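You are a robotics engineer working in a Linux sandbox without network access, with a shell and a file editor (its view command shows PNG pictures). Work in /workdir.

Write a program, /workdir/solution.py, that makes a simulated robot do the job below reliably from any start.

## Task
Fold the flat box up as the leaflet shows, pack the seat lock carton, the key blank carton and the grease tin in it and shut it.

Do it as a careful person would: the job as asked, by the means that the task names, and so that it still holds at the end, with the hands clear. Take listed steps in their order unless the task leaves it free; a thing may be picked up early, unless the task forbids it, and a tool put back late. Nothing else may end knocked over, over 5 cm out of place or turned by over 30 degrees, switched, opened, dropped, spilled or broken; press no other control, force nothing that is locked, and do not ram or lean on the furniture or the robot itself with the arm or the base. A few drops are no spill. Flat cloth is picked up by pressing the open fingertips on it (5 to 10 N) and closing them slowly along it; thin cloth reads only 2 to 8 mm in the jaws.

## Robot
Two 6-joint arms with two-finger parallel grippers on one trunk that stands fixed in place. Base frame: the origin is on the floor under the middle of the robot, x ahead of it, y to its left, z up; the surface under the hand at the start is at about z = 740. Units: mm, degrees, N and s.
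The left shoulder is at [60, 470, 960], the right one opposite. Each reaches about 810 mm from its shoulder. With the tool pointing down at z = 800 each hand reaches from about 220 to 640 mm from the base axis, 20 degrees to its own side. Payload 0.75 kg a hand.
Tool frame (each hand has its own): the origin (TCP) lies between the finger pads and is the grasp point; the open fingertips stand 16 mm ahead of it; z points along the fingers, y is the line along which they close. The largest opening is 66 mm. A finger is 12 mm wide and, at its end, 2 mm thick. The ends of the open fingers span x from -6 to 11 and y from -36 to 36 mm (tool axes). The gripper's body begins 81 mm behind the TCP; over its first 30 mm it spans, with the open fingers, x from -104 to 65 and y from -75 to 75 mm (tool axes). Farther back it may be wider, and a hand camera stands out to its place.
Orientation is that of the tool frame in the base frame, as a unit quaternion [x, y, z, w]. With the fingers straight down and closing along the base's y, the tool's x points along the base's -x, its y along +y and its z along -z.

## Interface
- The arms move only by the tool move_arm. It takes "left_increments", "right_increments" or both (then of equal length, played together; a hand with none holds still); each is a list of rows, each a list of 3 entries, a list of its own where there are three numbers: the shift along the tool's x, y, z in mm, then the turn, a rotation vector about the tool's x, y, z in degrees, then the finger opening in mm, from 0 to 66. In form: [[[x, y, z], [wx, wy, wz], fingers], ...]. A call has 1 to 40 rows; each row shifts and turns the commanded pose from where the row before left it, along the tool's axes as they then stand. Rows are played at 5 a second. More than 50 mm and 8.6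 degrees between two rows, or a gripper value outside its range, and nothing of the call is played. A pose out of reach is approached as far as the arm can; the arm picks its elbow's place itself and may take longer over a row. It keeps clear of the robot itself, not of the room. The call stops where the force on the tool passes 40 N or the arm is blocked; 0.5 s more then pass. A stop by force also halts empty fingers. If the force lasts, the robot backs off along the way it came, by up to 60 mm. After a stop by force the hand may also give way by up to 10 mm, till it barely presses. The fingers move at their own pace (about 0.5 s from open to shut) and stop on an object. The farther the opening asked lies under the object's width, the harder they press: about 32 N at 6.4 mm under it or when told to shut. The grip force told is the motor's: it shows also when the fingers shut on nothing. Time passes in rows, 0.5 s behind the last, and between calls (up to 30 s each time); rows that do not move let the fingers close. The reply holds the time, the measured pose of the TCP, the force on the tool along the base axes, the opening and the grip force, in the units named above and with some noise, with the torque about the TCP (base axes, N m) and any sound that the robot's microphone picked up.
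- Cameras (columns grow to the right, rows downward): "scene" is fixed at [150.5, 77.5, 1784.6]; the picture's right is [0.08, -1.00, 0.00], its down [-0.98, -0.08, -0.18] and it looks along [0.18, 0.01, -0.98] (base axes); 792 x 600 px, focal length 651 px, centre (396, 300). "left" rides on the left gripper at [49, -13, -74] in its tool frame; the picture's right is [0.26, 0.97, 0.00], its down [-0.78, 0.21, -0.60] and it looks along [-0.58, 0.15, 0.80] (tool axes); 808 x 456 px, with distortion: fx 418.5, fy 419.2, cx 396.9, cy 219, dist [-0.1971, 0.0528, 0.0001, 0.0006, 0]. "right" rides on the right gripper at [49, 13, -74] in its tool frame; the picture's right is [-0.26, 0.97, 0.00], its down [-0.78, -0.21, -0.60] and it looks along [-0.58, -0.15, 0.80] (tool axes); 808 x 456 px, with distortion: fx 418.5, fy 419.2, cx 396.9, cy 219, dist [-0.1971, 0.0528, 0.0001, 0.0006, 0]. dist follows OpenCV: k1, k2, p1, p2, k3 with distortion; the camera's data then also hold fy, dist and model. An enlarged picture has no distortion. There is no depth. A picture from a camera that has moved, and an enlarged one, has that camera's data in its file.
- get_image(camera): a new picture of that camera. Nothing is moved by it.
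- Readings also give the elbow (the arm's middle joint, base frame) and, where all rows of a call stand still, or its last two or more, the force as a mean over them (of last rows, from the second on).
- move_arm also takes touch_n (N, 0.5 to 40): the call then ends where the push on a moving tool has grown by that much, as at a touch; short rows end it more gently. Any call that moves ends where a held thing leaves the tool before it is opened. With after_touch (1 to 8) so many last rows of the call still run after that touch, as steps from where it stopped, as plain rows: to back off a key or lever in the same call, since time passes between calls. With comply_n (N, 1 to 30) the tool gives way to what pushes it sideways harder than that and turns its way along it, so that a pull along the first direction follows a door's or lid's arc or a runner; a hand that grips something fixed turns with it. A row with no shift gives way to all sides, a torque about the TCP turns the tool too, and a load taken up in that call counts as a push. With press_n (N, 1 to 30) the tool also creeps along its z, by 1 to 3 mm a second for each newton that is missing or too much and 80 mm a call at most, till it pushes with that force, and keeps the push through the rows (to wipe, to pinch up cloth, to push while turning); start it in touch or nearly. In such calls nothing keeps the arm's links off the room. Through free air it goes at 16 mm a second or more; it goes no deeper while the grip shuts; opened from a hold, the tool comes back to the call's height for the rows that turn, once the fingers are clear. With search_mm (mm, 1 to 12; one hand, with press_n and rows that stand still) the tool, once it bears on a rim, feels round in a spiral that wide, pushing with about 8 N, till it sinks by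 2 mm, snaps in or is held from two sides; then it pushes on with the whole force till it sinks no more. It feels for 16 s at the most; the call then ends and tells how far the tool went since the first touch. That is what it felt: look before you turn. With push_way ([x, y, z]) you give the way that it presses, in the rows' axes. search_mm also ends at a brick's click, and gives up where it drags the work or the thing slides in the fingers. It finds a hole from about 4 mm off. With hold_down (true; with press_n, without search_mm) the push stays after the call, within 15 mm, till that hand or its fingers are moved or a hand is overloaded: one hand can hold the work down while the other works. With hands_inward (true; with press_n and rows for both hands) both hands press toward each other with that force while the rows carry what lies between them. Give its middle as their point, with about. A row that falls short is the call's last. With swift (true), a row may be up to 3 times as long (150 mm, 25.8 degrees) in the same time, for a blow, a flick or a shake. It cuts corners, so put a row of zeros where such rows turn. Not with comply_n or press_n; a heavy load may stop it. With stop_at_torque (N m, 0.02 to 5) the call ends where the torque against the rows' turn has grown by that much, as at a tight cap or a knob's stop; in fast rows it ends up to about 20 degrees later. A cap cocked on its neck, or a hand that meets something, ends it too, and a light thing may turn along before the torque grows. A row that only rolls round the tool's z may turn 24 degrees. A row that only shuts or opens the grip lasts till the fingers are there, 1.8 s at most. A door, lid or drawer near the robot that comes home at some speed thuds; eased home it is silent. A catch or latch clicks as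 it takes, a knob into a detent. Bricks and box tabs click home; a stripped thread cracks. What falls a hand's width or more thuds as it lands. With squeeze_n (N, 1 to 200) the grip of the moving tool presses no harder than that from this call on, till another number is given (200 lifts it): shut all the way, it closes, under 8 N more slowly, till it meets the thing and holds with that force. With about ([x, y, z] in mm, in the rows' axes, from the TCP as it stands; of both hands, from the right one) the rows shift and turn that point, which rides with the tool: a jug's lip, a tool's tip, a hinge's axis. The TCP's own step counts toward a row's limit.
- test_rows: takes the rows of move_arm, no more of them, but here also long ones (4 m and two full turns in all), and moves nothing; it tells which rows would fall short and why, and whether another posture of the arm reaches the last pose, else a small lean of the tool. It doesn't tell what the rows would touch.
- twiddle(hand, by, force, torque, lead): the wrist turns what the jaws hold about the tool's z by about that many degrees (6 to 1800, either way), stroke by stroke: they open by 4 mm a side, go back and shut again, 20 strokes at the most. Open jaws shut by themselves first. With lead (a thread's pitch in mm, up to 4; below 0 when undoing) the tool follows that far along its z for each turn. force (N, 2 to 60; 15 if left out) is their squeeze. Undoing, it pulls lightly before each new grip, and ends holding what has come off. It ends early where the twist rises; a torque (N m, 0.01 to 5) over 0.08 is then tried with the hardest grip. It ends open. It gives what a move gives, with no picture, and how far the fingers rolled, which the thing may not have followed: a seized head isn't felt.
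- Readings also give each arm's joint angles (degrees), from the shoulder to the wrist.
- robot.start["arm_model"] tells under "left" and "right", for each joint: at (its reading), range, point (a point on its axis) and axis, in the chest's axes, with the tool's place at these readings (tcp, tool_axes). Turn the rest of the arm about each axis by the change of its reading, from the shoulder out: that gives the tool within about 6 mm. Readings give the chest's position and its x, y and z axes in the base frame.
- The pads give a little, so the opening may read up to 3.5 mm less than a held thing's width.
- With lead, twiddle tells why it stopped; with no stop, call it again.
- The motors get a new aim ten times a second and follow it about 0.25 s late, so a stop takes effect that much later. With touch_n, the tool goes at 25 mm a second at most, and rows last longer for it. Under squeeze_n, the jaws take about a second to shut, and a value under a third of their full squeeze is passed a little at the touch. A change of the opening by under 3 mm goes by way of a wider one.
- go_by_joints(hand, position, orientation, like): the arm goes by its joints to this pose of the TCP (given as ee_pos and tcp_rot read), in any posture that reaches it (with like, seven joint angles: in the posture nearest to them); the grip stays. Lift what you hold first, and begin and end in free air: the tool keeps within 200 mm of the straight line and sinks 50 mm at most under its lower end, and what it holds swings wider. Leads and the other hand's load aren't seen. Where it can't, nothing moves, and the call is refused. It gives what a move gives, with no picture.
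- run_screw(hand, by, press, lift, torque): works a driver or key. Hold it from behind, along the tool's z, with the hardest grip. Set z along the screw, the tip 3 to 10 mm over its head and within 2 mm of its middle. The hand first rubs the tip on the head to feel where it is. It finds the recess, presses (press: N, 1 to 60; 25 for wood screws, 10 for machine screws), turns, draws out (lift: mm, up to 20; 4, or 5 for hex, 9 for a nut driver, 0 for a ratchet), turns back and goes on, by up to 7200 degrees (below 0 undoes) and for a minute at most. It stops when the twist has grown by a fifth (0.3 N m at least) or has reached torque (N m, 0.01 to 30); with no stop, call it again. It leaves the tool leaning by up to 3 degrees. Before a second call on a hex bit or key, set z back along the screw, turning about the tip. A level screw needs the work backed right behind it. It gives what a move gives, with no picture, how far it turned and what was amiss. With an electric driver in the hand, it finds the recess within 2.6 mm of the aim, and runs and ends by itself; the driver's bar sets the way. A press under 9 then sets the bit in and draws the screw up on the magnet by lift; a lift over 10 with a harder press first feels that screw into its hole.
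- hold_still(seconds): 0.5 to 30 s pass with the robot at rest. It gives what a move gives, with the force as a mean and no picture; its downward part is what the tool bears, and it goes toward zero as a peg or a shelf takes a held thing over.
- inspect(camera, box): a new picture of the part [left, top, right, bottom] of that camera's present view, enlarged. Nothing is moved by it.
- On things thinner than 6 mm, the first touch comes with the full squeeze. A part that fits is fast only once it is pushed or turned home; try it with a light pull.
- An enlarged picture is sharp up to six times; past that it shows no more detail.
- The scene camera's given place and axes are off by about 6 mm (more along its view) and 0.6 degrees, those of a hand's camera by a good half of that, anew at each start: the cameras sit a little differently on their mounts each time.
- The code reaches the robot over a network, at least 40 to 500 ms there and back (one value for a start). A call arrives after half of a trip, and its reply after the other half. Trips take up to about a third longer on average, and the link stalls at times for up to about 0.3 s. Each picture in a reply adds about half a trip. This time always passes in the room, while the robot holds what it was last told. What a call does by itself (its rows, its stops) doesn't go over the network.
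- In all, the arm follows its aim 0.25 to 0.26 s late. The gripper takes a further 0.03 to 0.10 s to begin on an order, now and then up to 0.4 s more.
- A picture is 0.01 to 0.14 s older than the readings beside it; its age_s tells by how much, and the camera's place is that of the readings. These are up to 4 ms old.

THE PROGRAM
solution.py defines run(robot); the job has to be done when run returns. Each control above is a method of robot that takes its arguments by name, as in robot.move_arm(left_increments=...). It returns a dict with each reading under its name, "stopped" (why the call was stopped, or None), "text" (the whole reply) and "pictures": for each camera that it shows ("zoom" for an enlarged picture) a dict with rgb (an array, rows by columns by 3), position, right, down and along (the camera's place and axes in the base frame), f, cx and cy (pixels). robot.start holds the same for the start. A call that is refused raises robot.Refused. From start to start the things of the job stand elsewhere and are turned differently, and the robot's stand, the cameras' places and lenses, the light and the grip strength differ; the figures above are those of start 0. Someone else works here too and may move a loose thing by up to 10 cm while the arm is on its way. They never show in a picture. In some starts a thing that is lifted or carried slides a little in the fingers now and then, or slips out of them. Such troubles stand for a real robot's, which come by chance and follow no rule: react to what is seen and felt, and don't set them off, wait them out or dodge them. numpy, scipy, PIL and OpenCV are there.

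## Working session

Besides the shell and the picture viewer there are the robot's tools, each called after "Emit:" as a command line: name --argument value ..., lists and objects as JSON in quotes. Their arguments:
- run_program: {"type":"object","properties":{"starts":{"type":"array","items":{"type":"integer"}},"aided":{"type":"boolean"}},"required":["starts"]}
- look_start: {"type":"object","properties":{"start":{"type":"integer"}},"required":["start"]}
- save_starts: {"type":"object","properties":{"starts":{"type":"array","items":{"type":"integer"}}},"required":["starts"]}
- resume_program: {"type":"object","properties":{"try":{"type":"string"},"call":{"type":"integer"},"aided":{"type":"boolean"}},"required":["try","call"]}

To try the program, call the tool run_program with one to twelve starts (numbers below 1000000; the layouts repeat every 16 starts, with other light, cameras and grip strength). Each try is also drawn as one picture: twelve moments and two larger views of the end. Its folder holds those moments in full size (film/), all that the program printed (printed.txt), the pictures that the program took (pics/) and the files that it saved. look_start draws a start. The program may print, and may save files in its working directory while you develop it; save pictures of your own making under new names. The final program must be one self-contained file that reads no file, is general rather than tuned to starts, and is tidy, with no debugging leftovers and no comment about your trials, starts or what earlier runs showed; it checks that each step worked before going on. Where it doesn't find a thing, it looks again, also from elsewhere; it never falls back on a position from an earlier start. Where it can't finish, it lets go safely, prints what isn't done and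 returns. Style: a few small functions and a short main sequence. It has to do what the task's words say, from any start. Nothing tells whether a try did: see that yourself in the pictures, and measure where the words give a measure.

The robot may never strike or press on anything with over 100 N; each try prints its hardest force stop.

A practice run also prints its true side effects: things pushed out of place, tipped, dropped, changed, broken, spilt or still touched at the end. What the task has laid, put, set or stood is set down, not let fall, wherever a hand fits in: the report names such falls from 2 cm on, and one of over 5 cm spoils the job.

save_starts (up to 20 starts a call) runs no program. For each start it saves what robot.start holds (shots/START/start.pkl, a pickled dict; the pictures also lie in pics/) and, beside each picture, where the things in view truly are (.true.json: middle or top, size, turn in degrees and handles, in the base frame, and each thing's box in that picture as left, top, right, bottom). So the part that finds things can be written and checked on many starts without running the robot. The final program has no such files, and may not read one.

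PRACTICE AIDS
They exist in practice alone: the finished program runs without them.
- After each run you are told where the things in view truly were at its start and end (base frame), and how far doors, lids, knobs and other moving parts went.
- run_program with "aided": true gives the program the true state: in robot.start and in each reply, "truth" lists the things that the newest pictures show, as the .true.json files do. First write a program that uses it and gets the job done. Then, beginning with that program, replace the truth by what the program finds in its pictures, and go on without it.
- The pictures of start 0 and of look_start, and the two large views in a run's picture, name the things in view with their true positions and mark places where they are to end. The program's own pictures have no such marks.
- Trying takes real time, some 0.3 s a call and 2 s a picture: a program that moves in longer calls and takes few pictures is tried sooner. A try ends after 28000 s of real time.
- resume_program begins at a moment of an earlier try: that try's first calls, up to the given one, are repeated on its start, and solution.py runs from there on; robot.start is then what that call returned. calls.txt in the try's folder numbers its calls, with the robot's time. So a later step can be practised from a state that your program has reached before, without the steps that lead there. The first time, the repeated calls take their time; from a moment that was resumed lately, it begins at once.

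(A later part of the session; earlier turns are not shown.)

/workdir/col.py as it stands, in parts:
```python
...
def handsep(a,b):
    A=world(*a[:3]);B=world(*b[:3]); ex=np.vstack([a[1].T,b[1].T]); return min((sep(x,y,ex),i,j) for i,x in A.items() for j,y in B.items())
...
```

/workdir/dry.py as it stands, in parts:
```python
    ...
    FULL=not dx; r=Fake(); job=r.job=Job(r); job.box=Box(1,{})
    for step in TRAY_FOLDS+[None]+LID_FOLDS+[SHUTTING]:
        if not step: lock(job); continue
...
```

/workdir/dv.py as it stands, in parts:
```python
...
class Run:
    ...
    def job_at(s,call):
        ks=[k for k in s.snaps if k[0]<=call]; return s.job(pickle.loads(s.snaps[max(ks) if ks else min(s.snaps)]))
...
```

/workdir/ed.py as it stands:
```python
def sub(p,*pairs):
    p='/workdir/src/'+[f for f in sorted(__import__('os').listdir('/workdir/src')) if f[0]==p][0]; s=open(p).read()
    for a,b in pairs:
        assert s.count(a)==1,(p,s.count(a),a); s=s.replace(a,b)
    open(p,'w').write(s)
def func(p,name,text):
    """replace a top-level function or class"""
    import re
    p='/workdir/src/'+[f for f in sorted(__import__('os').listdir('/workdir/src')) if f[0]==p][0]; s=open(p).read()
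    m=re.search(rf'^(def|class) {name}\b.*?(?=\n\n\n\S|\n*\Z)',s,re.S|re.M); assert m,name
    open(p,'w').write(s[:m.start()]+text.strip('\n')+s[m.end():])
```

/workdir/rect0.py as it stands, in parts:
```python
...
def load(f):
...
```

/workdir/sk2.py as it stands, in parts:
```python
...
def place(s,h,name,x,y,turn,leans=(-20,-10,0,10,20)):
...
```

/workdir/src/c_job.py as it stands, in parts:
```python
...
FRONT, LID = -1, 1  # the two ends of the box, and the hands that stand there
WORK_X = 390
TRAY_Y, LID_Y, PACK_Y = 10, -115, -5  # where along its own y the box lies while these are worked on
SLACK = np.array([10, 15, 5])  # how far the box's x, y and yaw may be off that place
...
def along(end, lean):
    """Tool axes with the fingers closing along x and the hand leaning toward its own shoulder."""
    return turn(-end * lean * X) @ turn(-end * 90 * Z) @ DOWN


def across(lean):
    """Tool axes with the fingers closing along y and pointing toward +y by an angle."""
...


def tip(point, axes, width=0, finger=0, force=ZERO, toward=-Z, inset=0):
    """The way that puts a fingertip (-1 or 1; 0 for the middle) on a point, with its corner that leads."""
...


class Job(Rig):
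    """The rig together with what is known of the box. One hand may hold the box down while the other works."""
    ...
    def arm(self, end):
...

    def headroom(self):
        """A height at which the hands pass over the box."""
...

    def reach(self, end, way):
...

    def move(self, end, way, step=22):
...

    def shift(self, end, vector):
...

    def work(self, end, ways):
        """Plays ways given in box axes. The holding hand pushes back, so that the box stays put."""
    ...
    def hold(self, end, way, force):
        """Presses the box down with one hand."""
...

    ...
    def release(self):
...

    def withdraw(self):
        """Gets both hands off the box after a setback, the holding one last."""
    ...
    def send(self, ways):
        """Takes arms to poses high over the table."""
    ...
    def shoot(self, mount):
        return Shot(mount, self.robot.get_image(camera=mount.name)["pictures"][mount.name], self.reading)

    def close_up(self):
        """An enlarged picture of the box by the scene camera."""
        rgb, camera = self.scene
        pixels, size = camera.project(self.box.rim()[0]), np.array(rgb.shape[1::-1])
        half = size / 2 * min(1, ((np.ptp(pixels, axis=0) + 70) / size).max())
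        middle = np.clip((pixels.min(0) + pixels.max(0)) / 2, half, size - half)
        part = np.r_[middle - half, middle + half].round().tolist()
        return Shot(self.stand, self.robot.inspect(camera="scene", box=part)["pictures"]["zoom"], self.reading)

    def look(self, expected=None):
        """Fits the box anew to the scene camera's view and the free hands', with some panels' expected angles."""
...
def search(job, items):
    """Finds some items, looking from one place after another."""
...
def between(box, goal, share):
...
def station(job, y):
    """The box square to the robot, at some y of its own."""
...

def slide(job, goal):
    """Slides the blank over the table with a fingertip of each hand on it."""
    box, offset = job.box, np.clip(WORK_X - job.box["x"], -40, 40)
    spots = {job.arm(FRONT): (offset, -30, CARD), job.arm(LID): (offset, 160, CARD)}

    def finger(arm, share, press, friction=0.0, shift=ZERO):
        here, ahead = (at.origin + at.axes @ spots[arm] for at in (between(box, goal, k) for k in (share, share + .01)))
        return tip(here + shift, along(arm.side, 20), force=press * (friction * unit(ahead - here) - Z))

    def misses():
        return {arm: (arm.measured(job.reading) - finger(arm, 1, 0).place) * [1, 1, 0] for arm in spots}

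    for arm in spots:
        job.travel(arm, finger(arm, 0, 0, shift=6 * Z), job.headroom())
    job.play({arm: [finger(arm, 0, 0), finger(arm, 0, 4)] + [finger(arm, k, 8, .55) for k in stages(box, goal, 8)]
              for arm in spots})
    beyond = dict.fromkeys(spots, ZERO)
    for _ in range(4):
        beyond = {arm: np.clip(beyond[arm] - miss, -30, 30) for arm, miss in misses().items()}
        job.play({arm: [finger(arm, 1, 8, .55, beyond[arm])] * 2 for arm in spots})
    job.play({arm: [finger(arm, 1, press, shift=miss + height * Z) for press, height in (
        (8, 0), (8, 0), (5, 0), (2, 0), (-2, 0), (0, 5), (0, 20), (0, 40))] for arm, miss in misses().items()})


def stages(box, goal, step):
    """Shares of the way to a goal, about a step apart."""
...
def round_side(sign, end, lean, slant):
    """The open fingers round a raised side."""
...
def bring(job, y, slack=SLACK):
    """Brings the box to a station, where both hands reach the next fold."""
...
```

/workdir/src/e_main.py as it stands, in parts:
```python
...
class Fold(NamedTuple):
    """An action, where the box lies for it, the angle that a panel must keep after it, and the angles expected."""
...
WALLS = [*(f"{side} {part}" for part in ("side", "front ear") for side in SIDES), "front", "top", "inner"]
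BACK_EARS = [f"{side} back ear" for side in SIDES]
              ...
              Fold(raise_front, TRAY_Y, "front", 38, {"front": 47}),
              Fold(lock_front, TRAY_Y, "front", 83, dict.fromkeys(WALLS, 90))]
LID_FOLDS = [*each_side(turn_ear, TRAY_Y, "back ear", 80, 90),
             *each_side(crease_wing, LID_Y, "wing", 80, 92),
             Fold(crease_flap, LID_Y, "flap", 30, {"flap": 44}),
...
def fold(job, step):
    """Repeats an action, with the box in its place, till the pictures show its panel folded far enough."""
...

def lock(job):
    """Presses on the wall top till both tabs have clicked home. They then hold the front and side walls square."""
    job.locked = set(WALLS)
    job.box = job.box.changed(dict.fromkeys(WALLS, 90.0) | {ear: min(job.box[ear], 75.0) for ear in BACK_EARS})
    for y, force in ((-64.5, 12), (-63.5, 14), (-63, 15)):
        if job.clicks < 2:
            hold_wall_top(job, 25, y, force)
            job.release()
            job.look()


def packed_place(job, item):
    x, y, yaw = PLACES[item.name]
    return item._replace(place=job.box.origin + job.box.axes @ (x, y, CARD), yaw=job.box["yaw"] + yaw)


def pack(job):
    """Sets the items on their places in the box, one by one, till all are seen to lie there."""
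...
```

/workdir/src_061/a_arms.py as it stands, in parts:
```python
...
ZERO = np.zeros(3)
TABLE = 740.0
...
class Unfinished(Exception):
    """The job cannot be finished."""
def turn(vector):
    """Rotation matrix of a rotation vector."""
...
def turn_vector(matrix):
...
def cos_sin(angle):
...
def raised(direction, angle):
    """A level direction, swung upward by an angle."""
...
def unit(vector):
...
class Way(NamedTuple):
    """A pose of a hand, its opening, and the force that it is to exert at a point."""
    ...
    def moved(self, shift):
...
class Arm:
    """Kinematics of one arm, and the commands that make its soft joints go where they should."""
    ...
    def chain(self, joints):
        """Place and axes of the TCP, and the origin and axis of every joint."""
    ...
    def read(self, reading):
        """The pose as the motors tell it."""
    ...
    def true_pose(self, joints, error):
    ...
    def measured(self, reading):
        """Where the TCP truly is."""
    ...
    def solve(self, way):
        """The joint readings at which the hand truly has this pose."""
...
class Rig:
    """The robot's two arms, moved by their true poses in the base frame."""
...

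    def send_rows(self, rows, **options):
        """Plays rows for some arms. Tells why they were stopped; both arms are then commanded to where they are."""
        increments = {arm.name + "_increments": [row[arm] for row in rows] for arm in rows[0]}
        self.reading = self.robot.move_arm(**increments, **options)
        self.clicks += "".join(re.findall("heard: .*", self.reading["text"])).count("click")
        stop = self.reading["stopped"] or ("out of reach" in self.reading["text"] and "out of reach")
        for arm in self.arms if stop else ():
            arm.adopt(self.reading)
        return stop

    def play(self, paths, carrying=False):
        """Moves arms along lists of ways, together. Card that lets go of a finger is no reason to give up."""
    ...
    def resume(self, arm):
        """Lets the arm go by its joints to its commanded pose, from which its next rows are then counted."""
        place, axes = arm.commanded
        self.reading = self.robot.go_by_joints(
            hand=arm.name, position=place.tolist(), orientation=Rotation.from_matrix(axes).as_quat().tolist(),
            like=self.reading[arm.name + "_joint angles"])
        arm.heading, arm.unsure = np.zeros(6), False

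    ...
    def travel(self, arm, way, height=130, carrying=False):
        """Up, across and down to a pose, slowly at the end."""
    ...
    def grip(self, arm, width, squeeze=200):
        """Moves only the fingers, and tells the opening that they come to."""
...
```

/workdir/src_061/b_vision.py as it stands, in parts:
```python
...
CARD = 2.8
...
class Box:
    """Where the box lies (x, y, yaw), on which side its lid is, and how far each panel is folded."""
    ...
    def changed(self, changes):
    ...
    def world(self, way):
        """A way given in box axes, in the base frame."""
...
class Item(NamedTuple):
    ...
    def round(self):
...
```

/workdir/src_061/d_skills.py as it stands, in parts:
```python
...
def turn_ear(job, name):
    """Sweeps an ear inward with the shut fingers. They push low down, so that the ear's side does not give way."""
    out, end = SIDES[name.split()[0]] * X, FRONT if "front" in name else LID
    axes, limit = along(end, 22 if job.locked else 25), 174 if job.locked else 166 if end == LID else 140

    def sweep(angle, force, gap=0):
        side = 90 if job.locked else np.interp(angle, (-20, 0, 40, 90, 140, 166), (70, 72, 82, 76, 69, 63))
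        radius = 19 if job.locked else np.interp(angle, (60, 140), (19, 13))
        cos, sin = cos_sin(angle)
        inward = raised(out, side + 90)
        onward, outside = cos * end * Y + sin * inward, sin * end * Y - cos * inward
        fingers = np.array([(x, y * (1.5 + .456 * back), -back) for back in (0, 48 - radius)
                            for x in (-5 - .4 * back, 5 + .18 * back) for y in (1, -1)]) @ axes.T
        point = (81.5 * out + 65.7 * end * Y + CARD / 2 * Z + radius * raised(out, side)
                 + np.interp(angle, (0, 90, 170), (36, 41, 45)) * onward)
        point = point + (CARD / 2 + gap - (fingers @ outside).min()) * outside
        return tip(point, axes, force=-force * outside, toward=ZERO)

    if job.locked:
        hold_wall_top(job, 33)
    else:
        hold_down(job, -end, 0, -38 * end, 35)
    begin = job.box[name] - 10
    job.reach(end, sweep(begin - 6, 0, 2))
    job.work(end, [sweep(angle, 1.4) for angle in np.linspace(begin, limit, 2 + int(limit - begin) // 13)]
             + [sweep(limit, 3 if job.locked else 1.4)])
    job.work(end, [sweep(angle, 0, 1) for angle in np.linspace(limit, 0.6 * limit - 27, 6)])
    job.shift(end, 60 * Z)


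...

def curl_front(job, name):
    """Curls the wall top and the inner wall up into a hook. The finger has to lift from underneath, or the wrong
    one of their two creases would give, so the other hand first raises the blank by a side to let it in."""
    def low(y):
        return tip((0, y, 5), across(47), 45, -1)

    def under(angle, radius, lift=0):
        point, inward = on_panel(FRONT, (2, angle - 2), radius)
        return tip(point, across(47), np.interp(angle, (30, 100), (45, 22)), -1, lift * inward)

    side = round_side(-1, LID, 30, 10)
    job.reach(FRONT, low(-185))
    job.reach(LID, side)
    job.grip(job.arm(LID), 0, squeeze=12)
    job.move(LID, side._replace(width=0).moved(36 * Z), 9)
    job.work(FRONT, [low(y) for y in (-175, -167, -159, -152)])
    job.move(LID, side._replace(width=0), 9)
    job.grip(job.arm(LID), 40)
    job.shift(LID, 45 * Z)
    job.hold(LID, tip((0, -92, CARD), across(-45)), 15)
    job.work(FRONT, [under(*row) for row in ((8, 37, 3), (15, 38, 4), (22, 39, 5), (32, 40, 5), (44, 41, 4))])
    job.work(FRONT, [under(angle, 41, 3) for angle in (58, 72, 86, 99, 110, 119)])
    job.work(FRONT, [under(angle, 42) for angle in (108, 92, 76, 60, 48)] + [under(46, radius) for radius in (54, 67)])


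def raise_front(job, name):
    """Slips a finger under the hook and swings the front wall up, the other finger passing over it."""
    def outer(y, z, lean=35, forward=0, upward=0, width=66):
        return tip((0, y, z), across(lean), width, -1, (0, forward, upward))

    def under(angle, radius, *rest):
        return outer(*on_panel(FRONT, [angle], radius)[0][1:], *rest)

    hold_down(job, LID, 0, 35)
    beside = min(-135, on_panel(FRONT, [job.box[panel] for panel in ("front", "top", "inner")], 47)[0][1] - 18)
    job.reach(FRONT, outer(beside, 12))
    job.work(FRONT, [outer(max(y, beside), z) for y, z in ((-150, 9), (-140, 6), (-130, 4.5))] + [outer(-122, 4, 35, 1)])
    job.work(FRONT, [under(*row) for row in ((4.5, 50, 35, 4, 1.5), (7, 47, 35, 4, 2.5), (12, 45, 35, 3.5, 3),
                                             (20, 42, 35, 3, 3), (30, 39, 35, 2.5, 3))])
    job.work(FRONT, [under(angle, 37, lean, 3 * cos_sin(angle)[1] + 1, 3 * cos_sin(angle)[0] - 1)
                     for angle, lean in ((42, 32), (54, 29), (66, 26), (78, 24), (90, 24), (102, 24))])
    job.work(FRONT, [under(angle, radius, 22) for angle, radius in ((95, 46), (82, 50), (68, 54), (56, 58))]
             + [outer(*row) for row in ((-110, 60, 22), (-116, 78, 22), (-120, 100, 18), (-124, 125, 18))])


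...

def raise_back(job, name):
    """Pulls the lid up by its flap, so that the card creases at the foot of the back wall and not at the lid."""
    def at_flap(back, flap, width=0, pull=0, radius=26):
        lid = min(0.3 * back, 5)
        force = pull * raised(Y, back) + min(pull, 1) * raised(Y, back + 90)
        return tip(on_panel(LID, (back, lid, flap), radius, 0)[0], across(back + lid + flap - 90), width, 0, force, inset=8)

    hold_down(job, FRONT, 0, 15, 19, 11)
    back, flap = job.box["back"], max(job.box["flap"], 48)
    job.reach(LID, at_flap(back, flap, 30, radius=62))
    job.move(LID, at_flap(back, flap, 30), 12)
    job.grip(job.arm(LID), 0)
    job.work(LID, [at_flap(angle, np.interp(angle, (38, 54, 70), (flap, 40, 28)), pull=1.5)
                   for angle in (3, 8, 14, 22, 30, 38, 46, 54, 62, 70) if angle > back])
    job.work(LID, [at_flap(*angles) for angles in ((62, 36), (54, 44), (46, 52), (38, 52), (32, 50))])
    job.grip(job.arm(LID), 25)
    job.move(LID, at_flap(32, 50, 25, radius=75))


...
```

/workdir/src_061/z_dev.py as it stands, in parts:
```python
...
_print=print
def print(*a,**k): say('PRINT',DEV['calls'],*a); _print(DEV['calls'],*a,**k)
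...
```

```bash
cd /workdir; cat > t18.py <<'E'
from dv import *
for name,calls in (('062_start7',(177,194)),):
    R=Run(name)
    for c,kw,act,arms in R.D['track']:
        if c in calls:
            j=R.job_at(c); A=j.arms[0]; jn,h,bias,cmd,meas,f,F,uns=arms[0]
            print(c,'true',A.true_pose(jn,A.error)[0],'cmd',A.chain(cmd)[0],'meas',A.chain(meas)[0],turn_vector(along(1,25).T@A.chain(cmd)[1]),A.error[:6])
for d in sorted(glob.glob('runs/062*')):
    R=Run(d[5:]); best=None
    for c,kw,act,arms in R.D['track']:
        j=None
        for k in (0,1):
            jn,h,bias,cmd,meas,f,F,uns=arms[k]
            p=Arm.chain(Arm(('left','right')[k],pickle.load(open('shots/0/start.pkl','rb'))),cmd)[0] if act in('turn_ear',) else None
            if p is not None and p[2]<800 and (best is None or p[0]<best[0][0]): best=p,c,k
    print(d,best)
E
python3 t18.py; grep -A12 "== .* turn_ear near back" runs/062_start7/log.txt | tail -3 | cut -c1-100; sed -n 40,59p runs/062_start7/log.txt | cut -c1-120
```

```text
177 true [268.1  99.4 762.1] cmd [252.8  92.4 759.6] meas [251.9  96.5 771.7] [-0.3  1.4  2.3] [ 1.7  0.3 -0.1 -5.4 -0.7  2.2]
194 true [262.7  92.7 762.1] cmd [248.   87.3 760.5] meas [246.6  90.5 776.1] [-0.1  1.4  2.8] [ 1.7  0.3 -0.1 -5.4 -0.7  2.2]
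runs/062_start0 (array([258.9,  99.4, 762.5]), 210, 0)
runs/062_start2 (array([259.5,  98.8, 762.6]), 188, 0)
runs/062_start4 (array([255.5, -98.7, 762.3]), 190, 1)
runs/062_start5 (array([266.5,  98.2, 769.8]), 283, 0)
runs/062_start7 (array([248. ,  87.3, 760.5]), 194, 0)
runs/062_start8 (array([266.3,  97.2, 766. ]), 277, 0)
  look 204  (382,-2,1.2) err(4.7,-2.2,0.2) 
  bring 204
  room 204
  look 211  (382,-2,1.2) err(4.8,-2.2,0.2) FBE87
  drag 211 [387.2  -4.3] 1 left
  look 221  (387,12,-0.4) err(5.1,-1.9,0.2) FBE87
  look 226 hold (387,12,-0.4) err(4.8,-1.7,0.2) FS62 FBE87 NS72
  look 237  (388,12,-0.3) err(4.9,-1.4,0.1) FBE87 NBE89
== 237 turn_ear far front ear
  bring 237
  look 242 hold (388,12,-0.3) err(5.1,-2.0,0.1) FS62 FBE87 NS65 NBE89
  look 253  (388,12,-0.3) err(5.0,-1.5,0.1) FBE87 NBE89
== 253 turn_ear near front ear
  bring 253
  look 258 hold (388,12,-0.3) err(5.0,-1.9,0.1) FS64 FFE72 FBE87 NS65 NBE89
  look 269  (388,12,-0.2) err(4.8,-2.0,0.0) FBE87 NFE74 NBE89
== 269 curl_front top
  bring 269
  look 291  (389,10,0.0) err(4.9,-2.4,0.2) top56 FBE87 NFE73 NBE89
== 291 raise_front front
  bring 291
  look 296 hold (389,9,0.0) err(4.9,-1.3,0.2) top56 FS64 FFE72 FBE87 NS72 NFE73 NBE89
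  look 308  (392,12,1.6) err(5.2,-1.8,0.4) front48 top45 FBE87 NFE74 NBE88
```

```bash
cd /workdir; python3 dry.py | cut -c1-75 > /tmp/a.txt; sed -i 's/^WORK_X = 390/WORK_X = 402/' src/c_job.py; python3 dry.py | cut -c26-75 > /tmp/b.txt; paste /tmp/a.txt /tmp/b.txt | sed -E 's/jump[^;]*;//g; s/table[^\t]*//g'; cat ed.py
```

```text
raise_side far side        joint 2 lJ2;  	  joint -2 lJ3;  
raise_side near side       joint 11 lJ5;  	  joint 11 rJ2;  
turn_ear far back ear      joint 10 lJ2;  	  joint 7 lJ2;  
turn_ear near back ear     joint 7 lJ5;  	  joint 9 lJ5;  
turn_ear far front ear     joint 6 rJ2;  	  joint -1 rJ3;  
turn_ear near front ear    joint 8 rJ5;  	  joint 9 rJ5;  
curl_front top             joint 4 lJ5;  	  joint 5 lJ5;  
raise_front front          joint 19 lJ5;  	  joint 20 lJ5;  
lock_front front           joint 8 rJ3;  	  joint 2 rJ3;  
crease_wing far wing       joint 9 lJ2;  	  joint 6 lJ2;  
crease_wing near wing      joint 5 rJ2;  	  joint 3 rJ2;  
crease_flap flap           joint 14 rJ2;  	  joint 12 rJ2;  
raise_back back            joint 15 lJ3;  	  joint 10 lJ3;  
shut_lid lid               joint 13 lJ6;  	  joint 12 lJ2;  
def sub(p,*pairs):
    p='/workdir/src/'+[f for f in sorted(__import__('os').listdir('/workdir/src')) if f[0]==p][0]; s=open(p).read()
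    for a,b in pairs:
        assert s.count(a)==1,(p,s.count(a),a); s=s.replace(a,b)
    open(p,'w').write(s)
def func(p,name,text):
    """replace a top-level function or class"""
    import re
    p='/workdir/src/'+[f for f in sorted(__import__('os').listdir('/workdir/src')) if f[0]==p][0]; s=open(p).read()
    m=re.search(rf'^(def|class) {name}\b.*?(?=\n\n\n\S|\n*\Z)',s,re.S|re.M); assert m,name
    open(p,'w').write(s[:m.start()]+text.strip('\n')+s[m.end():])
```

```bash
cd /workdir; sed -i 's/^WORK_X = 402/WORK_X = 390/' src/c_job.py; cat > x1.py <<'E'

def experiment(robot):
    job=Job(robot); arm=job.arms[0]; p0,R0=arm.read(robot.start)
    for lean,tilt,z in [(25,0,760),(25,0,768),(18,0,760),(12,0,760),(6,0,760),(0,0,760),(25,6,760),(25,10,760),(15,6,760),(35,0,760),(12,0,756)]:
        R=turn(tilt*Y)@along(1,lean); p=np.array([290,95,z])
        rows=[[(R0.T@(np.array([290,95,900])-p0)).tolist(),turn_vector(R0.T@R).tolist(),0],[(R.T@(-(900-z)*Z)).tolist(),[0,0,0],0]]+[[(R.T@(-3*X)).tolist(),[0,0,0],0]]*32
        t=robot.test_rows(left_increments=rows)['text']; m=re.search(r'row[s]? (\d+)',t)
        _print(lean,tilt,z,290-3*(int(m.group(1))-3) if m else None,t[:110].replace('\n',' '))
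E
./build dev exp=x1.py
```

```text
(no output)
```

Emit:
run_program --starts '[7]' --aided true

```text
start 7: the program ran to its end; ended at 2 s after 11 calls; force stops 0; side effects: none; picture: runs/063_start7/film.png
truly, at the start (base frame, mm): flat box middle [390.0, -153.0, 741.0], turned -3.0 degrees; seat lock carton middle [603.0, -414.0, 751.0], turned -55.0 degrees; flat box inside top [390.0, -152.0, 743.0], turned -3.0 degrees; key blank carton middle [385.0, -519.0, 749.0], turned 137.0 degrees; grease tin middle [312.0, 196.0, 750.0], turned -135.0 degrees; flat box left lid wing middle [303.0, 34.0, 741.0], turned to 0.0 degrees (shut 90.0, open 0.0); flat box left back ear middle [289.0, -57.0, 741.0], turned to 0.0 degrees (shut 90.0, open 0.0); flat box lid middle [398.0, 27.0, 741.0], turned to 0.0 degrees (shut 90.0, open 0.0); flat box back wall middle [394.0, -61.0, 741.0], turned to -0.0 degrees (shut 90.0, open 0.0); flat box left side middle [285.0, -149.0, 741.0], turned to -0.0 degrees (shut 90.0, open 0.0); flat box lid flap middle [401.0, 109.0, 741.0], turned to 0.0 degrees (shut 90.0, open 0.0); flat box inner wall middle [383.0, -299.0, 741.0], turned to 0.0 degrees (shut 90.0, open 0.0); flat box left front ear middle [281.0, -244.0, 741.0], turned to -0.0 degrees (shut 90.0, open 0.0); flat box wall top middle [385.0, -273.0, 741.0], turned to -0.0 degrees (shut 90.0, open 0.0); flat box front wall middle [386.0, -246.0, 741.0], turned to -0.0 degrees (shut 90.0, open 0.0); flat box right lid wing middle [492.0, 25.0, 741.0], turned to 0.0 degrees (shut 90.0, open 0.0)
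truly, at the end (base frame, mm): flat box middle [390.0, -153.0, 741.0], turned -3.0 degrees; seat lock carton middle [603.0, -414.0, 751.0], turned -55.0 degrees; flat box inside top [390.0, -152.0, 743.0], turned -3.0 degrees; key blank carton middle [385.0, -519.0, 749.0], turned 137.0 degrees; grease tin middle [312.0, 196.0, 750.0], turned -135.0 degrees; flat box left lid wing middle [303.0, 34.0, 741.0], turned to 0.0 degrees (shut 90.0, open 0.0); flat box left back ear middle [289.0, -57.0, 741.0], turned to 0.0 degrees (shut 90.0, open 0.0); flat box lid middle [398.0, 27.0, 741.0], turned to 0.0 degrees (shut 90.0, open 0.0); flat box back wall middle [394.0, -61.0, 741.0], turned to -0.0 degrees (shut 90.0, open 0.0); flat box left side middle [285.0, -149.0, 741.0], turned to -0.0 degrees (shut 90.0, open 0.0); flat box lid flap middle [401.0, 109.0, 741.0], turned to 0.0 degrees (shut 90.0, open 0.0); flat box inner wall middle [383.0, -299.0, 741.0], turned to 0.0 degrees (shut 90.0, open 0.0); flat box left front ear middle [281.0, -244.0, 741.0], turned to -0.0 degrees (shut 90.0, open 0.0); flat box wall top middle [385.0, -273.0, 741.0], turned to -0.0 degrees (shut 90.0, open 0.0); flat box front wall middle [386.0, -246.0, 741.0], turned to -0.0 degrees (shut 90.0, open 0.0); flat box right lid wing middle [492.0, 25.0, 741.0], turned to 0.0 degrees (shut 90.0, open 0.0)
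truly, parts that move: flat box left lid wing turns from 90 (shut) to 0 (open) degrees: 0 at the start, 0 to 0 on the way, 0 at the end; flat box left back ear turns from 90 (shut) to 0 (open) degrees: 0 at the start, 0 to 0 on the way, 0 at the end; flat box lid turns from 90 (shut) to 0 (open) degrees: 0 at the start, 0 to 0 on the way, 0 at the end; flat box back wall turns from 90 (shut) to 0 (open) degrees: -0 at the start, -0 to -0 on the way, -0 at the end; flat box left side turns from 90 (shut) to 0 (open) degrees: -0 at the start, -0 to -0 on the way, -0 at the end; flat box lid flap turns from 90 (shut) to 0 (open) degrees: 0 at the start, 0 to 0 on the way, 0 at the end; flat box inner wall turns from 90 (shut) to 0 (open) degrees: 0 at the start, 0 to 0 on the way, 0 at the end; flat box left front ear turns from 90 (shut) to 0 (open) degrees: -0 at the start, -0 to -0 on the way, -0 at the end
25 0 760 251 left hand would fall short: row 16, 17, 18, 19, 20, 21, 22, 23, 24, 25, 26, 27, 28, 29, 30, 31, 32, 33, 34 (ro
25 0 768 248 left hand would fall short: row 17, 18, 19, 20, 21, 22, 23, 24, 25, 26, 27, 28, 29, 30, 31, 32, 33, 34 (row 17
18 0 760 248 left hand would fall short: row 17, 18, 19, 20, 21, 22, 23, 24, 25, 26, 27, 28, 29, 30, 31, 32, 33, 34 (row 17
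12 0 760 248 left hand would fall short: row 17, 18, 19, 20, 21, 22, 23, 24, 25, 26, 27, 28, 29, 30, 31, 32, 33, 34 (row 17
6 0 760 236 left hand would fall short: row 21, 22, 23, 24, 25, 26, 27, 28, 29, 30, 31, 32, 33, 34 (row 21: the arm would 
0 0 760 236 left hand would fall short: row 21, 22, 23, 24, 25, 26, 27, 28, 29, 30, 31, 32, 33, 34 (row 21: the arm would 
25 6 760 242 left hand would fall short: row 19, 20, 21, 22, 23, 24, 25, 26, 27, 28, 29, 30, 31, 32, 33, 34 (row 19: the ar
25 10 760 227 left hand would fall short: row 24, 25, 26, 27, 28, 29, 30, 31, 32, 33, 34 (row 24: the arm would meet the rob
15 6 760 230 left hand would fall short: row 23, 24, 25, 26, 27, 28, 29, 30, 31, 32, 33, 34 (row 23: the arm would meet the
35 0 760 251 left hand would fall short: row 16, 17, 18, 19, 20, 21, 22, 23, 24, 25, 26, 27, 28, 29, 30, 31, 32, 33, 34 (ro
12 0 756 248 left hand would fall short: row 17, 18, 19, 20, 21, 22, 23, 24, 25, 26, 27, 28, 29, 30, 31, 32, 33, 34 (row 17
BRIEF 11 cpu0 None  | None
```

```bash
cd /workdir; cp -r src src_062
PYTHONPATH=. python3 - <<'E'
from ed import *
func('d','crease_flap','''
def curl(job, end, handle, height, hinge, length, holding, limit):
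    """Curls up the strip at one end of the blank. Its crease is too stiff for a bite, so the other hand raises the
    blank by a handle to let a finger in underneath, and then holds it down again just behind the crease."""
    out, axes = end * Y, across(-47 * end)

    def low(beyond):
        return tip((hinge + length + beyond) * out + 5 * Z, axes, 45, end)

    def under(angle, beyond, moment=0):
        inward = raised(out, angle + 90)
        point = hinge * out + 3 * Z + (length + beyond) * raised(out, angle) - CARD / 2 * inward
        return tip(point, axes, np.interp(angle, (30, 100), (45, 22)), end, moment / (length + beyond) * inward)

    job.reach(end, low(18))
    job.reach(-end, handle)
    job.grip(job.arm(-end), 0, squeeze=12)
    job.move(-end, handle._replace(width=0).moved(height * Z), 9)
    job.work(end, [low(beyond) for beyond in (8, 0, -8, -15)])
    job.move(-end, handle._replace(width=0), 9)
    job.grip(job.arm(-end), 40)
    job.shift(-end, 45 * Z)
    job.hold(-end, tip((hinge - 24) * out + CARD * Z, across(holding * end)), 15)
    job.work(end, [under(*row) for row in ((8, -14, 110), (15, -13, 150), (22, -12, 195), (32, -11, 200), (44, -10, 165))])
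    job.work(end, [under(angle, -10, 125) for angle in np.linspace(58, limit, 6)])
    job.work(end, [under(angle, -9) for angle in np.linspace(limit - 11, 0.58 * limit - 21, 5)]
             + [under(0.58 * limit - 23, beyond) for beyond in (3, 16)])


def curl_front(job, name):
    """Curls the wall top and the inner wall up into a hook."""
    curl(job, FRONT, round_side(-1, LID, 30, 10), 36, 116, 51, 45, 119)


def curl_flap(job, name):
    """Creases the flap only so far that its spring will hold the shut lid down."""
    curl(job, LID, tip((-77, 186, 24), along(FRONT, 30), 50), 30, 244, 38.6, 30, 103)
''')
import re
p='src/d_skills.py'; s=open(p).read()
i=s.rindex('def curl_front'); j=s.index('def raise_front'); s=s[:i]+s[j:]
open(p,'w').write(s)
sub('d',('''    axes, limit = along(end, 22 if job.locked else 25), 174 if job.locked else 166 if end == LID else 140
''','''    lean, limit = (22, 174) if job.locked else (25, 166 if end == LID else 140)
'''),('''        cos, sin = cos_sin(angle)
        inward = raised(out, side + 90)
''','''        shy = np.interp(angle, (0, 50), (9, 0)) * ("near" in name)  # of the robot's own platform
        axes, (cos, sin), inward = turn(shy * Y) @ along(end, lean), cos_sin(angle), raised(out, side + 90)
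'''),('''def raise_back(job''','''def seat_tabs(job):
    """Pinches the double wall, which brings the tabs over their slots, and rolls the inner wall down into them."""
    def astride(lean, width, z=18, down=0):
        return tip((0, -65.7, z), across(lean), width, force=-down * Z)

    job.reach(FRONT, astride(5, 36))
    job.grip(job.arm(FRONT), 0, squeeze=12)
    job.work(FRONT, [astride(lean, 0, z, down) for lean, z, down in (
        (5, 18, 2), (1, 18, 5), (-3, 17, 8), (-7, 16, 10), (-10, 15, 12), (-10, 15, 12), (-10, 15, 4), (-10, 16, 0))])
    job.grip(job.arm(FRONT), 36)
    job.shift(FRONT, 70 * Z)


def raise_back(job'''))
sub('e',('crease_flap','curl_flap'),(''',
              Fold(lock_front, TRAY_Y, "front", 83, dict.fromkeys(WALLS, 90))]
''',''']
LOCKING = Fold(lock_front, TRAY_Y, "front", 83, dict.fromkeys(WALLS, 90))
'''))
func('e','lock','''
def lock(job):
    """Works on the front wall till both its tabs have clicked home. They then hold it and the sides square."""
    for _ in range(4):
        fold(job, LOCKING)
        if job.clicks >= 2:
            job.locked = set(WALLS)
            job.box = job.box.changed(dict.fromkeys(WALLS, 90.0) | {ear: min(job.box[ear], 75.0) for ear in BACK_EARS})
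            return
        try:
            seat_tabs(job)
        except Setback as setback:
            print(f"Seating the tabs: {setback}")
            job.withdraw()
        job.look(dict.fromkeys(WALLS, 45))
    raise Unfinished("the tabs do not click into their slots")
''')
E
grep -n "crease_flap\|lock(job)" dry*.py src/z_dev.py | cut -c1-150
```

```text
dry.py:32:        if not step: lock(job); continue
dry2.py:9:    if not step: lock(job); continue
dry3.py:13:    if not step: lock(job); continue
```

```bash
cd /workdir; PYTHONPATH=. python3 - <<'E'
from ed import *
func('e','fold','''
def attempt(job, step, slack):
    """Carries out an action with the box in its place, and looks at what has come of it."""
    try:
        bring(job, step.y, slack)
        step.action(job, step.panel)
        job.release()
    except Setback as setback:
        print(f"Folding the {step.panel}: {setback}")
        job.withdraw()
    job.look(step.expected)


def fold(job, step):
    """Repeats an action till the pictures show its panel folded far enough."""
    for share in (1, 0.7, 0.7, 0.7, 0.7):
        if job.box[step.panel] < step.least:
            attempt(job, step, share * SLACK)
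    if job.box[step.panel] < step.least:
        raise Unfinished(f"the {step.panel} does not stay folded")
''')
func('e','lock','''
def lock(job):
    """Works on the front wall till both its tabs have clicked home. They then hold it and the sides square."""
    for _ in range(8):
        if job.clicks < 2 and job.box["front"] < LOCKING.least:
            attempt(job, LOCKING, SLACK)
        elif job.clicks < 2:
            attempt(job, SEATING, 3 * SLACK)
    if job.clicks < 2:
        raise Unfinished("the tabs do not click into their slots")
    job.locked = set(WALLS)
    job.box = job.box.changed(dict.fromkeys(WALLS, 90.0) | {ear: min(job.box[ear], 75.0) for ear in BACK_EARS})
''')
sub('e',('''LID_FOLDS =''','''SEATING = Fold(seat_tabs, TRAY_Y, "front", 83, dict.fromkeys(WALLS[:4], 76) | dict.fromkeys(WALLS[4:], 50))
LID_FOLDS ='''))
sub('d',('def seat_tabs(job):','def seat_tabs(job, name):'))
sub('a',('''    def send_rows(self''','''    def ask(self, control, **arguments):
        """Calls one of the robot's controls, and counts the clicks that were heard."""
        reply = control(**arguments)
        self.clicks += "".join(re.findall("heard: .*", reply["text"])).count("click")
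        return reply

    def send_rows(self'''),('''self.robot.move_arm(**increments, **options)
        self.clicks += "".join(re.findall("heard: .*", self.reading["text"])).count("click")
''','''self.ask(self.robot.move_arm, **increments, **options)
'''),('''self.robot.go_by_joints(
            hand=arm.name, position=place.tolist(), orientation=Rotation.from_matrix(axes).as_quat().tolist(),
            like=self.reading[arm.name + "_joint angles"])''','''self.ask(self.robot.go_by_joints, hand=arm.name, like=self.reading[arm.name + "_joint angles"],
                                position=place.tolist(), orientation=Rotation.from_matrix(axes).as_quat().tolist())'''))
sub('c',('self.robot.get_image(camera=mount.name)','self.ask(self.robot.get_image, camera=mount.name)'),
('self.robot.inspect(camera="scene", box=part)','self.ask(self.robot.inspect, camera="scene", box=part)'))
E
grep -l "heard" runs/062*/dev.pkl | head -1; python3 - <<'E'
import pickle
D=pickle.load(open('/workdir/runs/062_start0/dev.pkl','rb'))
for k,v in D['log'].items():
    if isinstance(k,int) and k in (337,338,339,340): print(k,list(v)[:30], repr(v['text'][:300]))
E
```

```text
338 ['stopped', 'text', '2.42 times; it has an f, cx and cy of its own', 'truth', 'pictures', 'reading'] '2.42 times; it has an f, cx and cy of its own'
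339 ['stopped', 'text', 'taken', 'truth', 'pictures', 'reading'] 'taken'
340 ['stopped', 'text', 'taken', 'truth', 'pictures', 'reading'] 'taken'
```

```bash
cd /workdir; cat > x2.py <<'E'

def slide2(job, goal, step, press, mu, spin, lean):
    box, offset = job.box, np.clip(WORK_X - job.box["x"], -40, 40)
    spots = {job.arm(FRONT): (offset, -100, CARD), job.arm(LID): (offset, 100, CARD)}
    def finger(arm, share, press, friction=0.0, shift=ZERO):
        here, ahead = (at.origin + at.axes @ spots[arm] for at in (between(box, goal, k) for k in (share, share + .01)))
        return tip(here + shift, turn(spin*(share-.5)*(goal['yaw']-box['yaw'])*Z)@along(arm.side, lean), force=press * (friction * unit(ahead - here) - Z))
    for arm in spots:
        job.travel(arm, finger(arm, 0, 0, shift=6 * Z), job.headroom())
    job.play({arm: [finger(arm, 0, 0), finger(arm, 0, press/2), finger(arm,0,press)] + [finger(arm, k, press, mu) for k in stages(box, goal, step)] for arm in spots})
    o=' '.join(f"{np.round((a.measured(job.reading)-a.way.place)).astype(int)}{np.round(job.reading[a.name+'_wrist_force']).astype(int)}" for a in spots)
    job.play({arm: [finger(arm, 1, p, f, h * Z) for p,f, h in ((press,0, 0), (press/2,0, 0), (-1,0, 0), (0,0, 8), (0,0, 40))] for arm in spots})
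    return o
def experiment(robot):
    job=Job(robot); job.look()
    for step,press,mu,spin,lean in ((8,8,.55,0,15),(25,8,.55,0,15),(8,8,.55,1,15),(8,4,.55,0,15),(8,12,.7,1,15),(8,2,.55,1,15)):
        for change in ('yaw','y'):
            b=job.box; goal=b.changed({change:b[change]-np.sign(b[change]-2)*(16 if change=='yaw' else 50)})
            try: o=slide2(job,goal,step,press,mu,spin,lean)
            except Setback as s: o='STOP'; job.withdraw()
            job.box=between(b,goal,.8); job.look()
            _print(step,press,mu,spin,change,'%.2f'%((job.box[change]-b[change])/(goal[change]-b[change])),np.round([job.box[k]-goal[k] for k in ('x','y','yaw')]),o)
E
./build dev resume=062_start8:82 exp=x2.py
```

```text
resume 062_start8 (82, 'bring') 134.9
```

Emit:
resume_program --try "062_start8" --call 82

```text
start 8: the program ran to its end; ended at 344 s after 124 calls; force stops 0; side effects: none; picture: runs/064_start8/film.png
truly, at the start (base frame, mm): flat box middle [412.0, -2.0, 741.0], turned 19.0 degrees; seat lock carton middle [446.0, -297.0, 751.0], turned -120.0 degrees; flat box inside top [411.0, 0.0, 743.0], turned 19.0 degrees; key blank carton middle [338.0, -325.0, 749.0], turned 176.0 degrees; grease tin middle [439.0, 394.0, 750.0], turned -37.0 degrees; flat box left back ear middle [282.0, 51.0, 741.0], turned to 0.0 degrees (shut 90.0, open 0.0); flat box left lid wing middle [262.0, 140.0, 741.0], turned to 0.0 degrees (shut 90.0, open 0.0); flat box left front ear middle [344.0, -126.0, 741.0], turned to -0.0 degrees (shut 90.0, open 0.0); flat box back wall middle [381.0, 86.0, 741.0], turned to -0.0 degrees (shut 90.0, open 0.0); flat box lid middle [352.0, 169.0, 741.0], turned to 0.0 degrees (shut 90.0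, open 0.0); flat box left side middle [312.0, -36.0, 741.0], turned to -0.0 degrees (shut 90.0, open 0.0); flat box lid flap middle [324.0, 247.0, 741.0], turned to 0.0 degrees (shut 90.0, open 0.0); flat box inner wall middle [460.0, -139.0, 741.0], turned to 0.0 degrees (shut 90.0, open 0.0); flat box wall top middle [451.0, -114.0, 741.0], turned to -0.0 degrees (shut 90.0, open 0.0); flat box front wall middle [442.0, -89.0, 741.0], turned to -0.0 degrees (shut 90.0, open 0.0); flat box right lid wing middle [440.0, 203.0, 741.0], turned to 0.0 degrees (shut 90.0, open 0.0)
truly, at the end (base frame, mm): flat box middle [451.0, -17.0, 742.0], turned -5.0 degrees; seat lock carton middle [540.0, -273.0, 751.0], turned 179.0 degrees; flat box inside top [451.0, -15.0, 743.0], turned -5.0 degrees; key blank carton middle [454.0, -365.0, 749.0], turned 179.0 degrees; grease tin middle [439.0, 394.0, 750.0], turned -37.0 degrees; flat box left lid wing middle [373.0, 174.0, 742.0], turned to 0.5 degrees (shut 90.0, open 0.0); flat box lid flap middle [475.0, 245.0, 742.0], turned to 0.0 degrees (shut 90.0, open 0.0); flat box inner wall middle [438.0, -163.0, 742.0], turned to -0.0 degrees (shut 90.0, open 0.0); flat box left front ear middle [338.0, -102.0, 742.0], turned to 0.1 degrees (shut 90.0, open 0.0); flat box wall top middle [440.0, -136.0, 742.0], turned to 1.0 degrees (shut 90.0, open 0.0); flat box lid middle [467.0, 162.0, 742.0], turned to 0.0 degrees (shut 90.0, open 0.0); flat box left back ear middle [355.0, 84.0, 742.0], turned to 0.1 degrees (shut 90.0, open 0.0); flat box front wall middle [443.0, -110.0, 742.0], turned to -0.0 degrees (shut 90.0, open 0.0); flat box back wall middle [459.0, 75.0, 742.0], turned to -0.0 degrees (shut 90.0, open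 0.0); flat box right lid wing middle [562.0, 157.0, 742.0], turned to 0.4 degrees (shut 90.0, open 0.0); flat box left side middle [346.0, -8.0, 742.0], turned to 0.1 degrees (shut 90.0, open 0.0)
truly, parts that move: flat box left back ear turns from 90 (shut) to 0 (open) degrees: 0 at the start, 0 to 0.1 on the way, 0.1 at the end; flat box left lid wing turns from 90 (shut) to 0 (open) degrees: 0 at the start, 0 to 0.5 on the way, 0.5 at the end; flat box left front ear turns from 90 (shut) to 0 (open) degrees: -0 at the start, -0 to 0.1 on the way, 0.1 at the end; flat box back wall turns from 90 (shut) to 0 (open) degrees: -0 at the start, -0 to -0 on the way, -0 at the end; flat box lid turns from 90 (shut) to 0 (open) degrees: 0 at the start, 0 to 0.1 on the way, 0 at the end; flat box left side turns from 90 (shut) to 0 (open) degrees: -0 at the start, -0 to 0.1 on the way, 0.1 at the end; flat box lid flap turns from 90 (shut) to 0 (open) degrees: 0 at the start, 0 to 0 on the way, 0 at the end; flat box inner wall turns from 90 (shut) to 0 (open) degrees: 0 at the start, 0 to 0 on the way, -0 at the end
8 8 0.55 0 yaw 0.60 [ 5. -2.  6.] [ 0 -3  0][11  5  3] [-3 -4  0][-11   4  12]
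8 8 0.55 0 y 0.95 [ 2. -3.  1.] [ 4 -2 -1][ -7 -12  13] [-1  2  0][ 6 -9  4]
25 8 0.55 0 yaw 0.55 [ 5. -0.  7.] [-1 -2 -1][11  7  2] [-1 -1  0][-10   4  12]
25 8 0.55 0 y 0.91 [ 3.  5. -1.] [ 0 -3  0][7 9 4] [4 2 0][-5 10 11]
8 8 0.55 1 yaw 0.76 [ 3.  2. -4.] [-1  2 -1][-13  -6  11] [0 2 0][ 9 -5  3]
8 8 0.55 1 y 0.94 [ 2. -3.  0.] [ 2 -2 -1][ -8 -11  10] [0 2 0][ 5 -8  4]
8 4 0.55 0 yaw 0.61 [6. 0. 6.] [ 1 -2  0][10  9 -2] [ 2 -1  0][-8  4  7]
8 4 0.55 0 y 0.83 [ 3.  8. -0.] [ 1 -2  0][ 8  9 -2] [4 2 0][-5  9  8]
8 12 0.7 1 yaw 1.04 [ 3. -0. -1.] [-8  3 -1][11  4  6] [4 1 0][-12   4  16]
8 12 0.7 1 y 1.06 [ 1. -3.  0.] [ 0 -7 -1][ 7 10  8] [-1 -4  0][-6 14 16]
8 2 0.55 1 yaw 0.48 [ 3. -3. -8.] [2 0 0][-10  -6   5] [1 0 0][ 10 -10  -3]
8 2 0.55 1 y 0.66 [  2. -17.  -0.] [ 1 -1  0][-8 -9  5] [2 0 0][  8 -10  -3]
BRIEF 206 cpu8 343.4  | (446,-17,-4.9)
```

```bash
cd /workdir; PYTHONPATH=. python3 - <<'E'
from ed import *
func('c','slide','''
def slide(job, goal):
    """Slides the blank with a fingertip of each hand on it. They keep far from their shoulders, or they would jam."""
    box, middle = job.box, between(job.box, goal, 0.5)
    x, y = np.clip(middle.axes.T @ (WORK_X * X - middle.origin), (-40, -60, 0), (40, 170, 0))[:2]

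    def finger(end, share, press, friction=0.0, height=0):
        spot = np.array([x, y + 85 * end, CARD + height])
        here, ahead = between(box, goal, share), between(box, goal, share + 0.01)
        heading = unit(here.axes.T @ (ahead.origin + ahead.axes @ spot - here.origin) - spot)
        return here.world(tip(spot, along(end, 18), force=press * (friction * heading - Z)))

    for end in (FRONT, LID):
        job.travel(job.arm(end), finger(end, 0, 0, 0, 6), job.headroom())
    rows = [(0, 0), (0, 5), (0, 10), *((share, 10, 0.7) for share in stages(box, goal, 10)), (1, 10), (1, 5), (1, -1),
            (1, 0, 0, 8), (1, 0, 0, 40)]
    job.play({job.arm(end): [finger(end, *row) for row in rows] for end in (FRONT, LID)})
''')
sub('c',('''        else:
            slide(job, goal)
''','''        else:
            goal = between(job.box, goal, 110 / max(110, np.linalg.norm(goal.origin - job.box.origin)))
            slide(job, goal)
'''))
E
cat > t19.py <<'E'
# slide margins for all layouts
from dv import *
st=pickle.load(open('shots/0/start.pkl','rb'))
class Fake: start=st
L=[(374,86,9),(426,-125,18),(489,-12,-8),(321,-175,22),(469,28,172),(475,20,-14),(356,26,-11),(390,-153,-3),(412,-2,19),(440,-122,13),(403,30,-173),(363,-42,-4),(467,-64,9),(487,-47,11),(391,48,150),(404,43,9)]
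def play(job,paths,carrying=False):
    for a,w in paths.items():
        J=np.array([a.solve(x) for x in w]); m=np.minimum(J-a.LOW,a.HIGH-J).min(0); M.append((m.min(),a.name[0],m.argmin()+1)); P.append(min(x.place[0] for x in w)); a.way=w[-1]
    if len(paths)==2: H.append(min(handsep(p[:3],q[:3])[0] for p,q in list(zip(*paths.values()))[::4]))
Rig.play=play; Rig.glide=play
for i,(x,y,a) in enumerate(L):
    job=Job(Fake()); lid=1 if abs(a)<90 else -1; job.box=Box(lid,dict(x=x,y=y,yaw=(a+90)%180-90)); M=[];P=[];H=[]
    for k in range(2):
        job.send({arm:Way(np.array([300,300*arm.side,TABLE+190]),along(arm.side,8),66) for arm in job.arms}); H0=len(H)
        goal=station(job,TRAY_Y); goal=between(job.box,goal,110/max(110,np.linalg.norm(goal.origin-job.box.origin))); slide(job,goal); job.box=goal
    print(i,np.round(min(M)[0]),min(M)[1:],round(min(P)),round(min(H)))
E
python3 t19.py; sed -i 's/if not step: lock(job); continue/if not step: job.clicks=2; lock(job); continue/; s/for step in TRAY_FOLDS+\[None\]/for step in TRAY_FOLDS+[LOCKING,SEATING,None]/' dry.py; python3 dry.py turn_ear curl_front curl_flap seat_tabs | cut -c1-200
```

```text
turn_ear far back ear      joint 5 rJ3; jump 46 r; table 37 rail; body 76 l[300. 300. 930.][266. 296. 914.]; hands 10 d405/d405[  0. -67.  68.];
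turn_ear near back ear     joint 15 lJ5; jump 53 l; table 37 rail; body -10 l[249.  79. 766.][180. 127. 839.]; hands 10 d405/d405[  0. -67.  68.];
turn_ear far front ear     joint 6 rJ2; jump 45 r; table 37 rail; body 67 l[321.  83. 856.][242. 129. 917.]; hands 32 rail/d405[ 57. -40.  41.];
turn_ear near front ear    joint 15 rJ5; jump 52 r; table 37 rail; body -10 r[249. -89. 766.][ 180. -137.  839.]; hands 34 rail/d405[-57. -40.  41.];
curl_front top             joint 4 lJ5; jump 54 r; table 16 rail; body 7 l[290. -12. 789.][196.  53. 857.]; hands 6 f-1/f1[   3. -102.   58.];
seat_tabs front            joint 8 rJ2; jump 52 r; table 92 cam; body 76 l[300. 300. 930.][266. 296. 914.]; hands 41 f-1/f1[  -2. -170.  134.];
curl_flap flap             joint -8 rJ3; jump 52 r; table 31 rail; body 24 r[287.  48. 794.][214.  21. 872.]; hands 6 f-1/f1[  3. 212.  17.];Traceback (most recent call last):
  File "/workdir/t19.py", line 14, in <module>
    job.send({arm:Way(np.array([300,300*arm.side,TABLE+190]),along(arm.side,8),66) for arm in job.arms}); H0=len(H)
    ~~~~~~~~^^^^^^^^^^^^^^^^^^^^^^^^^^^^^^^^^^^^^^^^^^^^^^^^^^^^^^^^^^^^^^^^^^^^^^^^^^^^^^^^^^^^^^^^^^^^
  File "/workdir/src/c_job.py", line 113, in send
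    self.resume(arm)
    ~~~~~~~~~~~^^^^^
  File "/workdir/src/a_arms.py", line 251, in resume
    self.reading = self.ask(self.robot.go_by_joints, hand=arm.name, like=self.reading[arm.name + "_joint angles"],
                            ^^^^^^^^^^^^^^^^^^^^^^^
AttributeError: 'Fake' object has no attribute 'go_by_joints'
```

```bash
cd /workdir; cat dry3.py; sed -n 1,60p col.py | cut -c1-200
```

```text
exec(open('dry.py').read().split('for dx,dy,da in')[0]); FULL=False
LOW={}
def p3(job,paths,carrying=False):
    for a,w in paths.items():
        for x in w:
            for k,P in world(*x[:3]).items():
                Q=np.vstack([P]+[P[i]+(P-P[i])*t for i in range(len(P)) for t in (.2,.4,.5,.6,.8)]); Q=(Q-job.box.origin)@job.box.axes; Q=Q[Q[:,2]<30]
                if len(Q): LOW.setdefault(ACT,[]).append(Q)
        a.way=w[-1]
Rig.play=p3; Rig.glide=p3; Rig.resume=lambda s,a:None
r=Fake(); job=r.job=Job(r); job.box=Box(1,{}); job.reading=r.reply()
for step in TRAY_FOLDS+[None]+LID_FOLDS+[SHUTTING]:
    if not step: lock(job); continue
    ACT=step.action.__name__+" "+step.panel+str(len(job.locked))
    job.box=job.box.changed(dict(x=WORK_X,y=step.y,yaw=0)); job.look(); step.action(job,step.panel); job.release(); job.box=job.box.changed(step.expected)
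    Q=np.vstack(LOW.get(ACT,[np.zeros((1,3))])); print(f'{ACT:28}',Q.min(0)[:2].round(),Q.max(0)[:2].round())
# dev: clearance between convex parts
# convex parts of the hand in tool axes (dev only)
def _box(x,y,z): return np.array([(a,b,c) for a in x for b in y for c in z],float)
def parts(w):
    P={'rail':_box((-22,22),(-75,75),(-108,-78)),'d405':np.vstack([_box((-104,-55),(-23,23),(-132,-84))]),'mount':_box((-60,0),(-15,15),(-135,-90)),
       'cam':_box((40,62),(-24,24),(-88,-66)),'wrist':_box((-30,30),(-32,32),(-225,-108))}
    for s in (1,-1):
        P[f'f{s}']=np.array([(x,s*(w/2+y),z) for xs,ys,z in (((-2,8),(0,1.5),16),((-29,20),(6.5,32),-52),((-29,20),(6.5,32),-78)) for x in xs for y in ys])
    return P

_k=np.arange(700)+.5; _z=1-2*_k/700; _a=np.pi*(1+5**.5)*_k
DIRS=np.stack([np.sqrt(1-_z*_z)*np.cos(_a),np.sqrt(1-_z*_z)*np.sin(_a),_z],1)
def sep(A,B,extra=None):
    D=DIRS if extra is None else np.vstack([DIRS,extra,-extra]); s=(B@D.T).min(0)-(A@D.T).max(0); return s.max()
def world(p,R,w): return {k:v@R.T+p for k,v in parts(w).items()}
def handsep(a,b):
    A=world(*a[:3]);B=world(*b[:3]); ex=np.vstack([a[1].T,b[1].T]); return min((sep(x,y,ex),i,j) for i,x in A.items() for j,y in B.items())
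def panel_frames(ang):
    T={'base':(np.eye(3),np.zeros(3))}
    for k,(par,pt,ax,_) in PANELS.items():
        if par:
            R=rot(np.r_[ax,0]*ang.get(k,0)); p=np.r_[pt,1.4]; T[k]=T[par][0]@R,T[par][0]@(p-R@p)+T[par][1]
    return T
def panels(ang,C=np.zeros(3),B=np.eye(3)):
    return {k:(np.array([(x,y,z) for x,y in PANELS[k][3] for z in (0,2.8)])@R.T+t)@B.T+C for k,(R,t) in panel_frames(ang).items()}
def cardsep(a,ang,skip=(),C=np.zeros(3),B=np.eye(3)):
    A=world(*a[:3]); F=panel_frames(ang); return min((sep(x,y,np.vstack([a[1].T,(B@F[j][0]).T])),i,j) for i,x in A.items() for j,y in panels(ang,C,B).items() if j not in skip)
```

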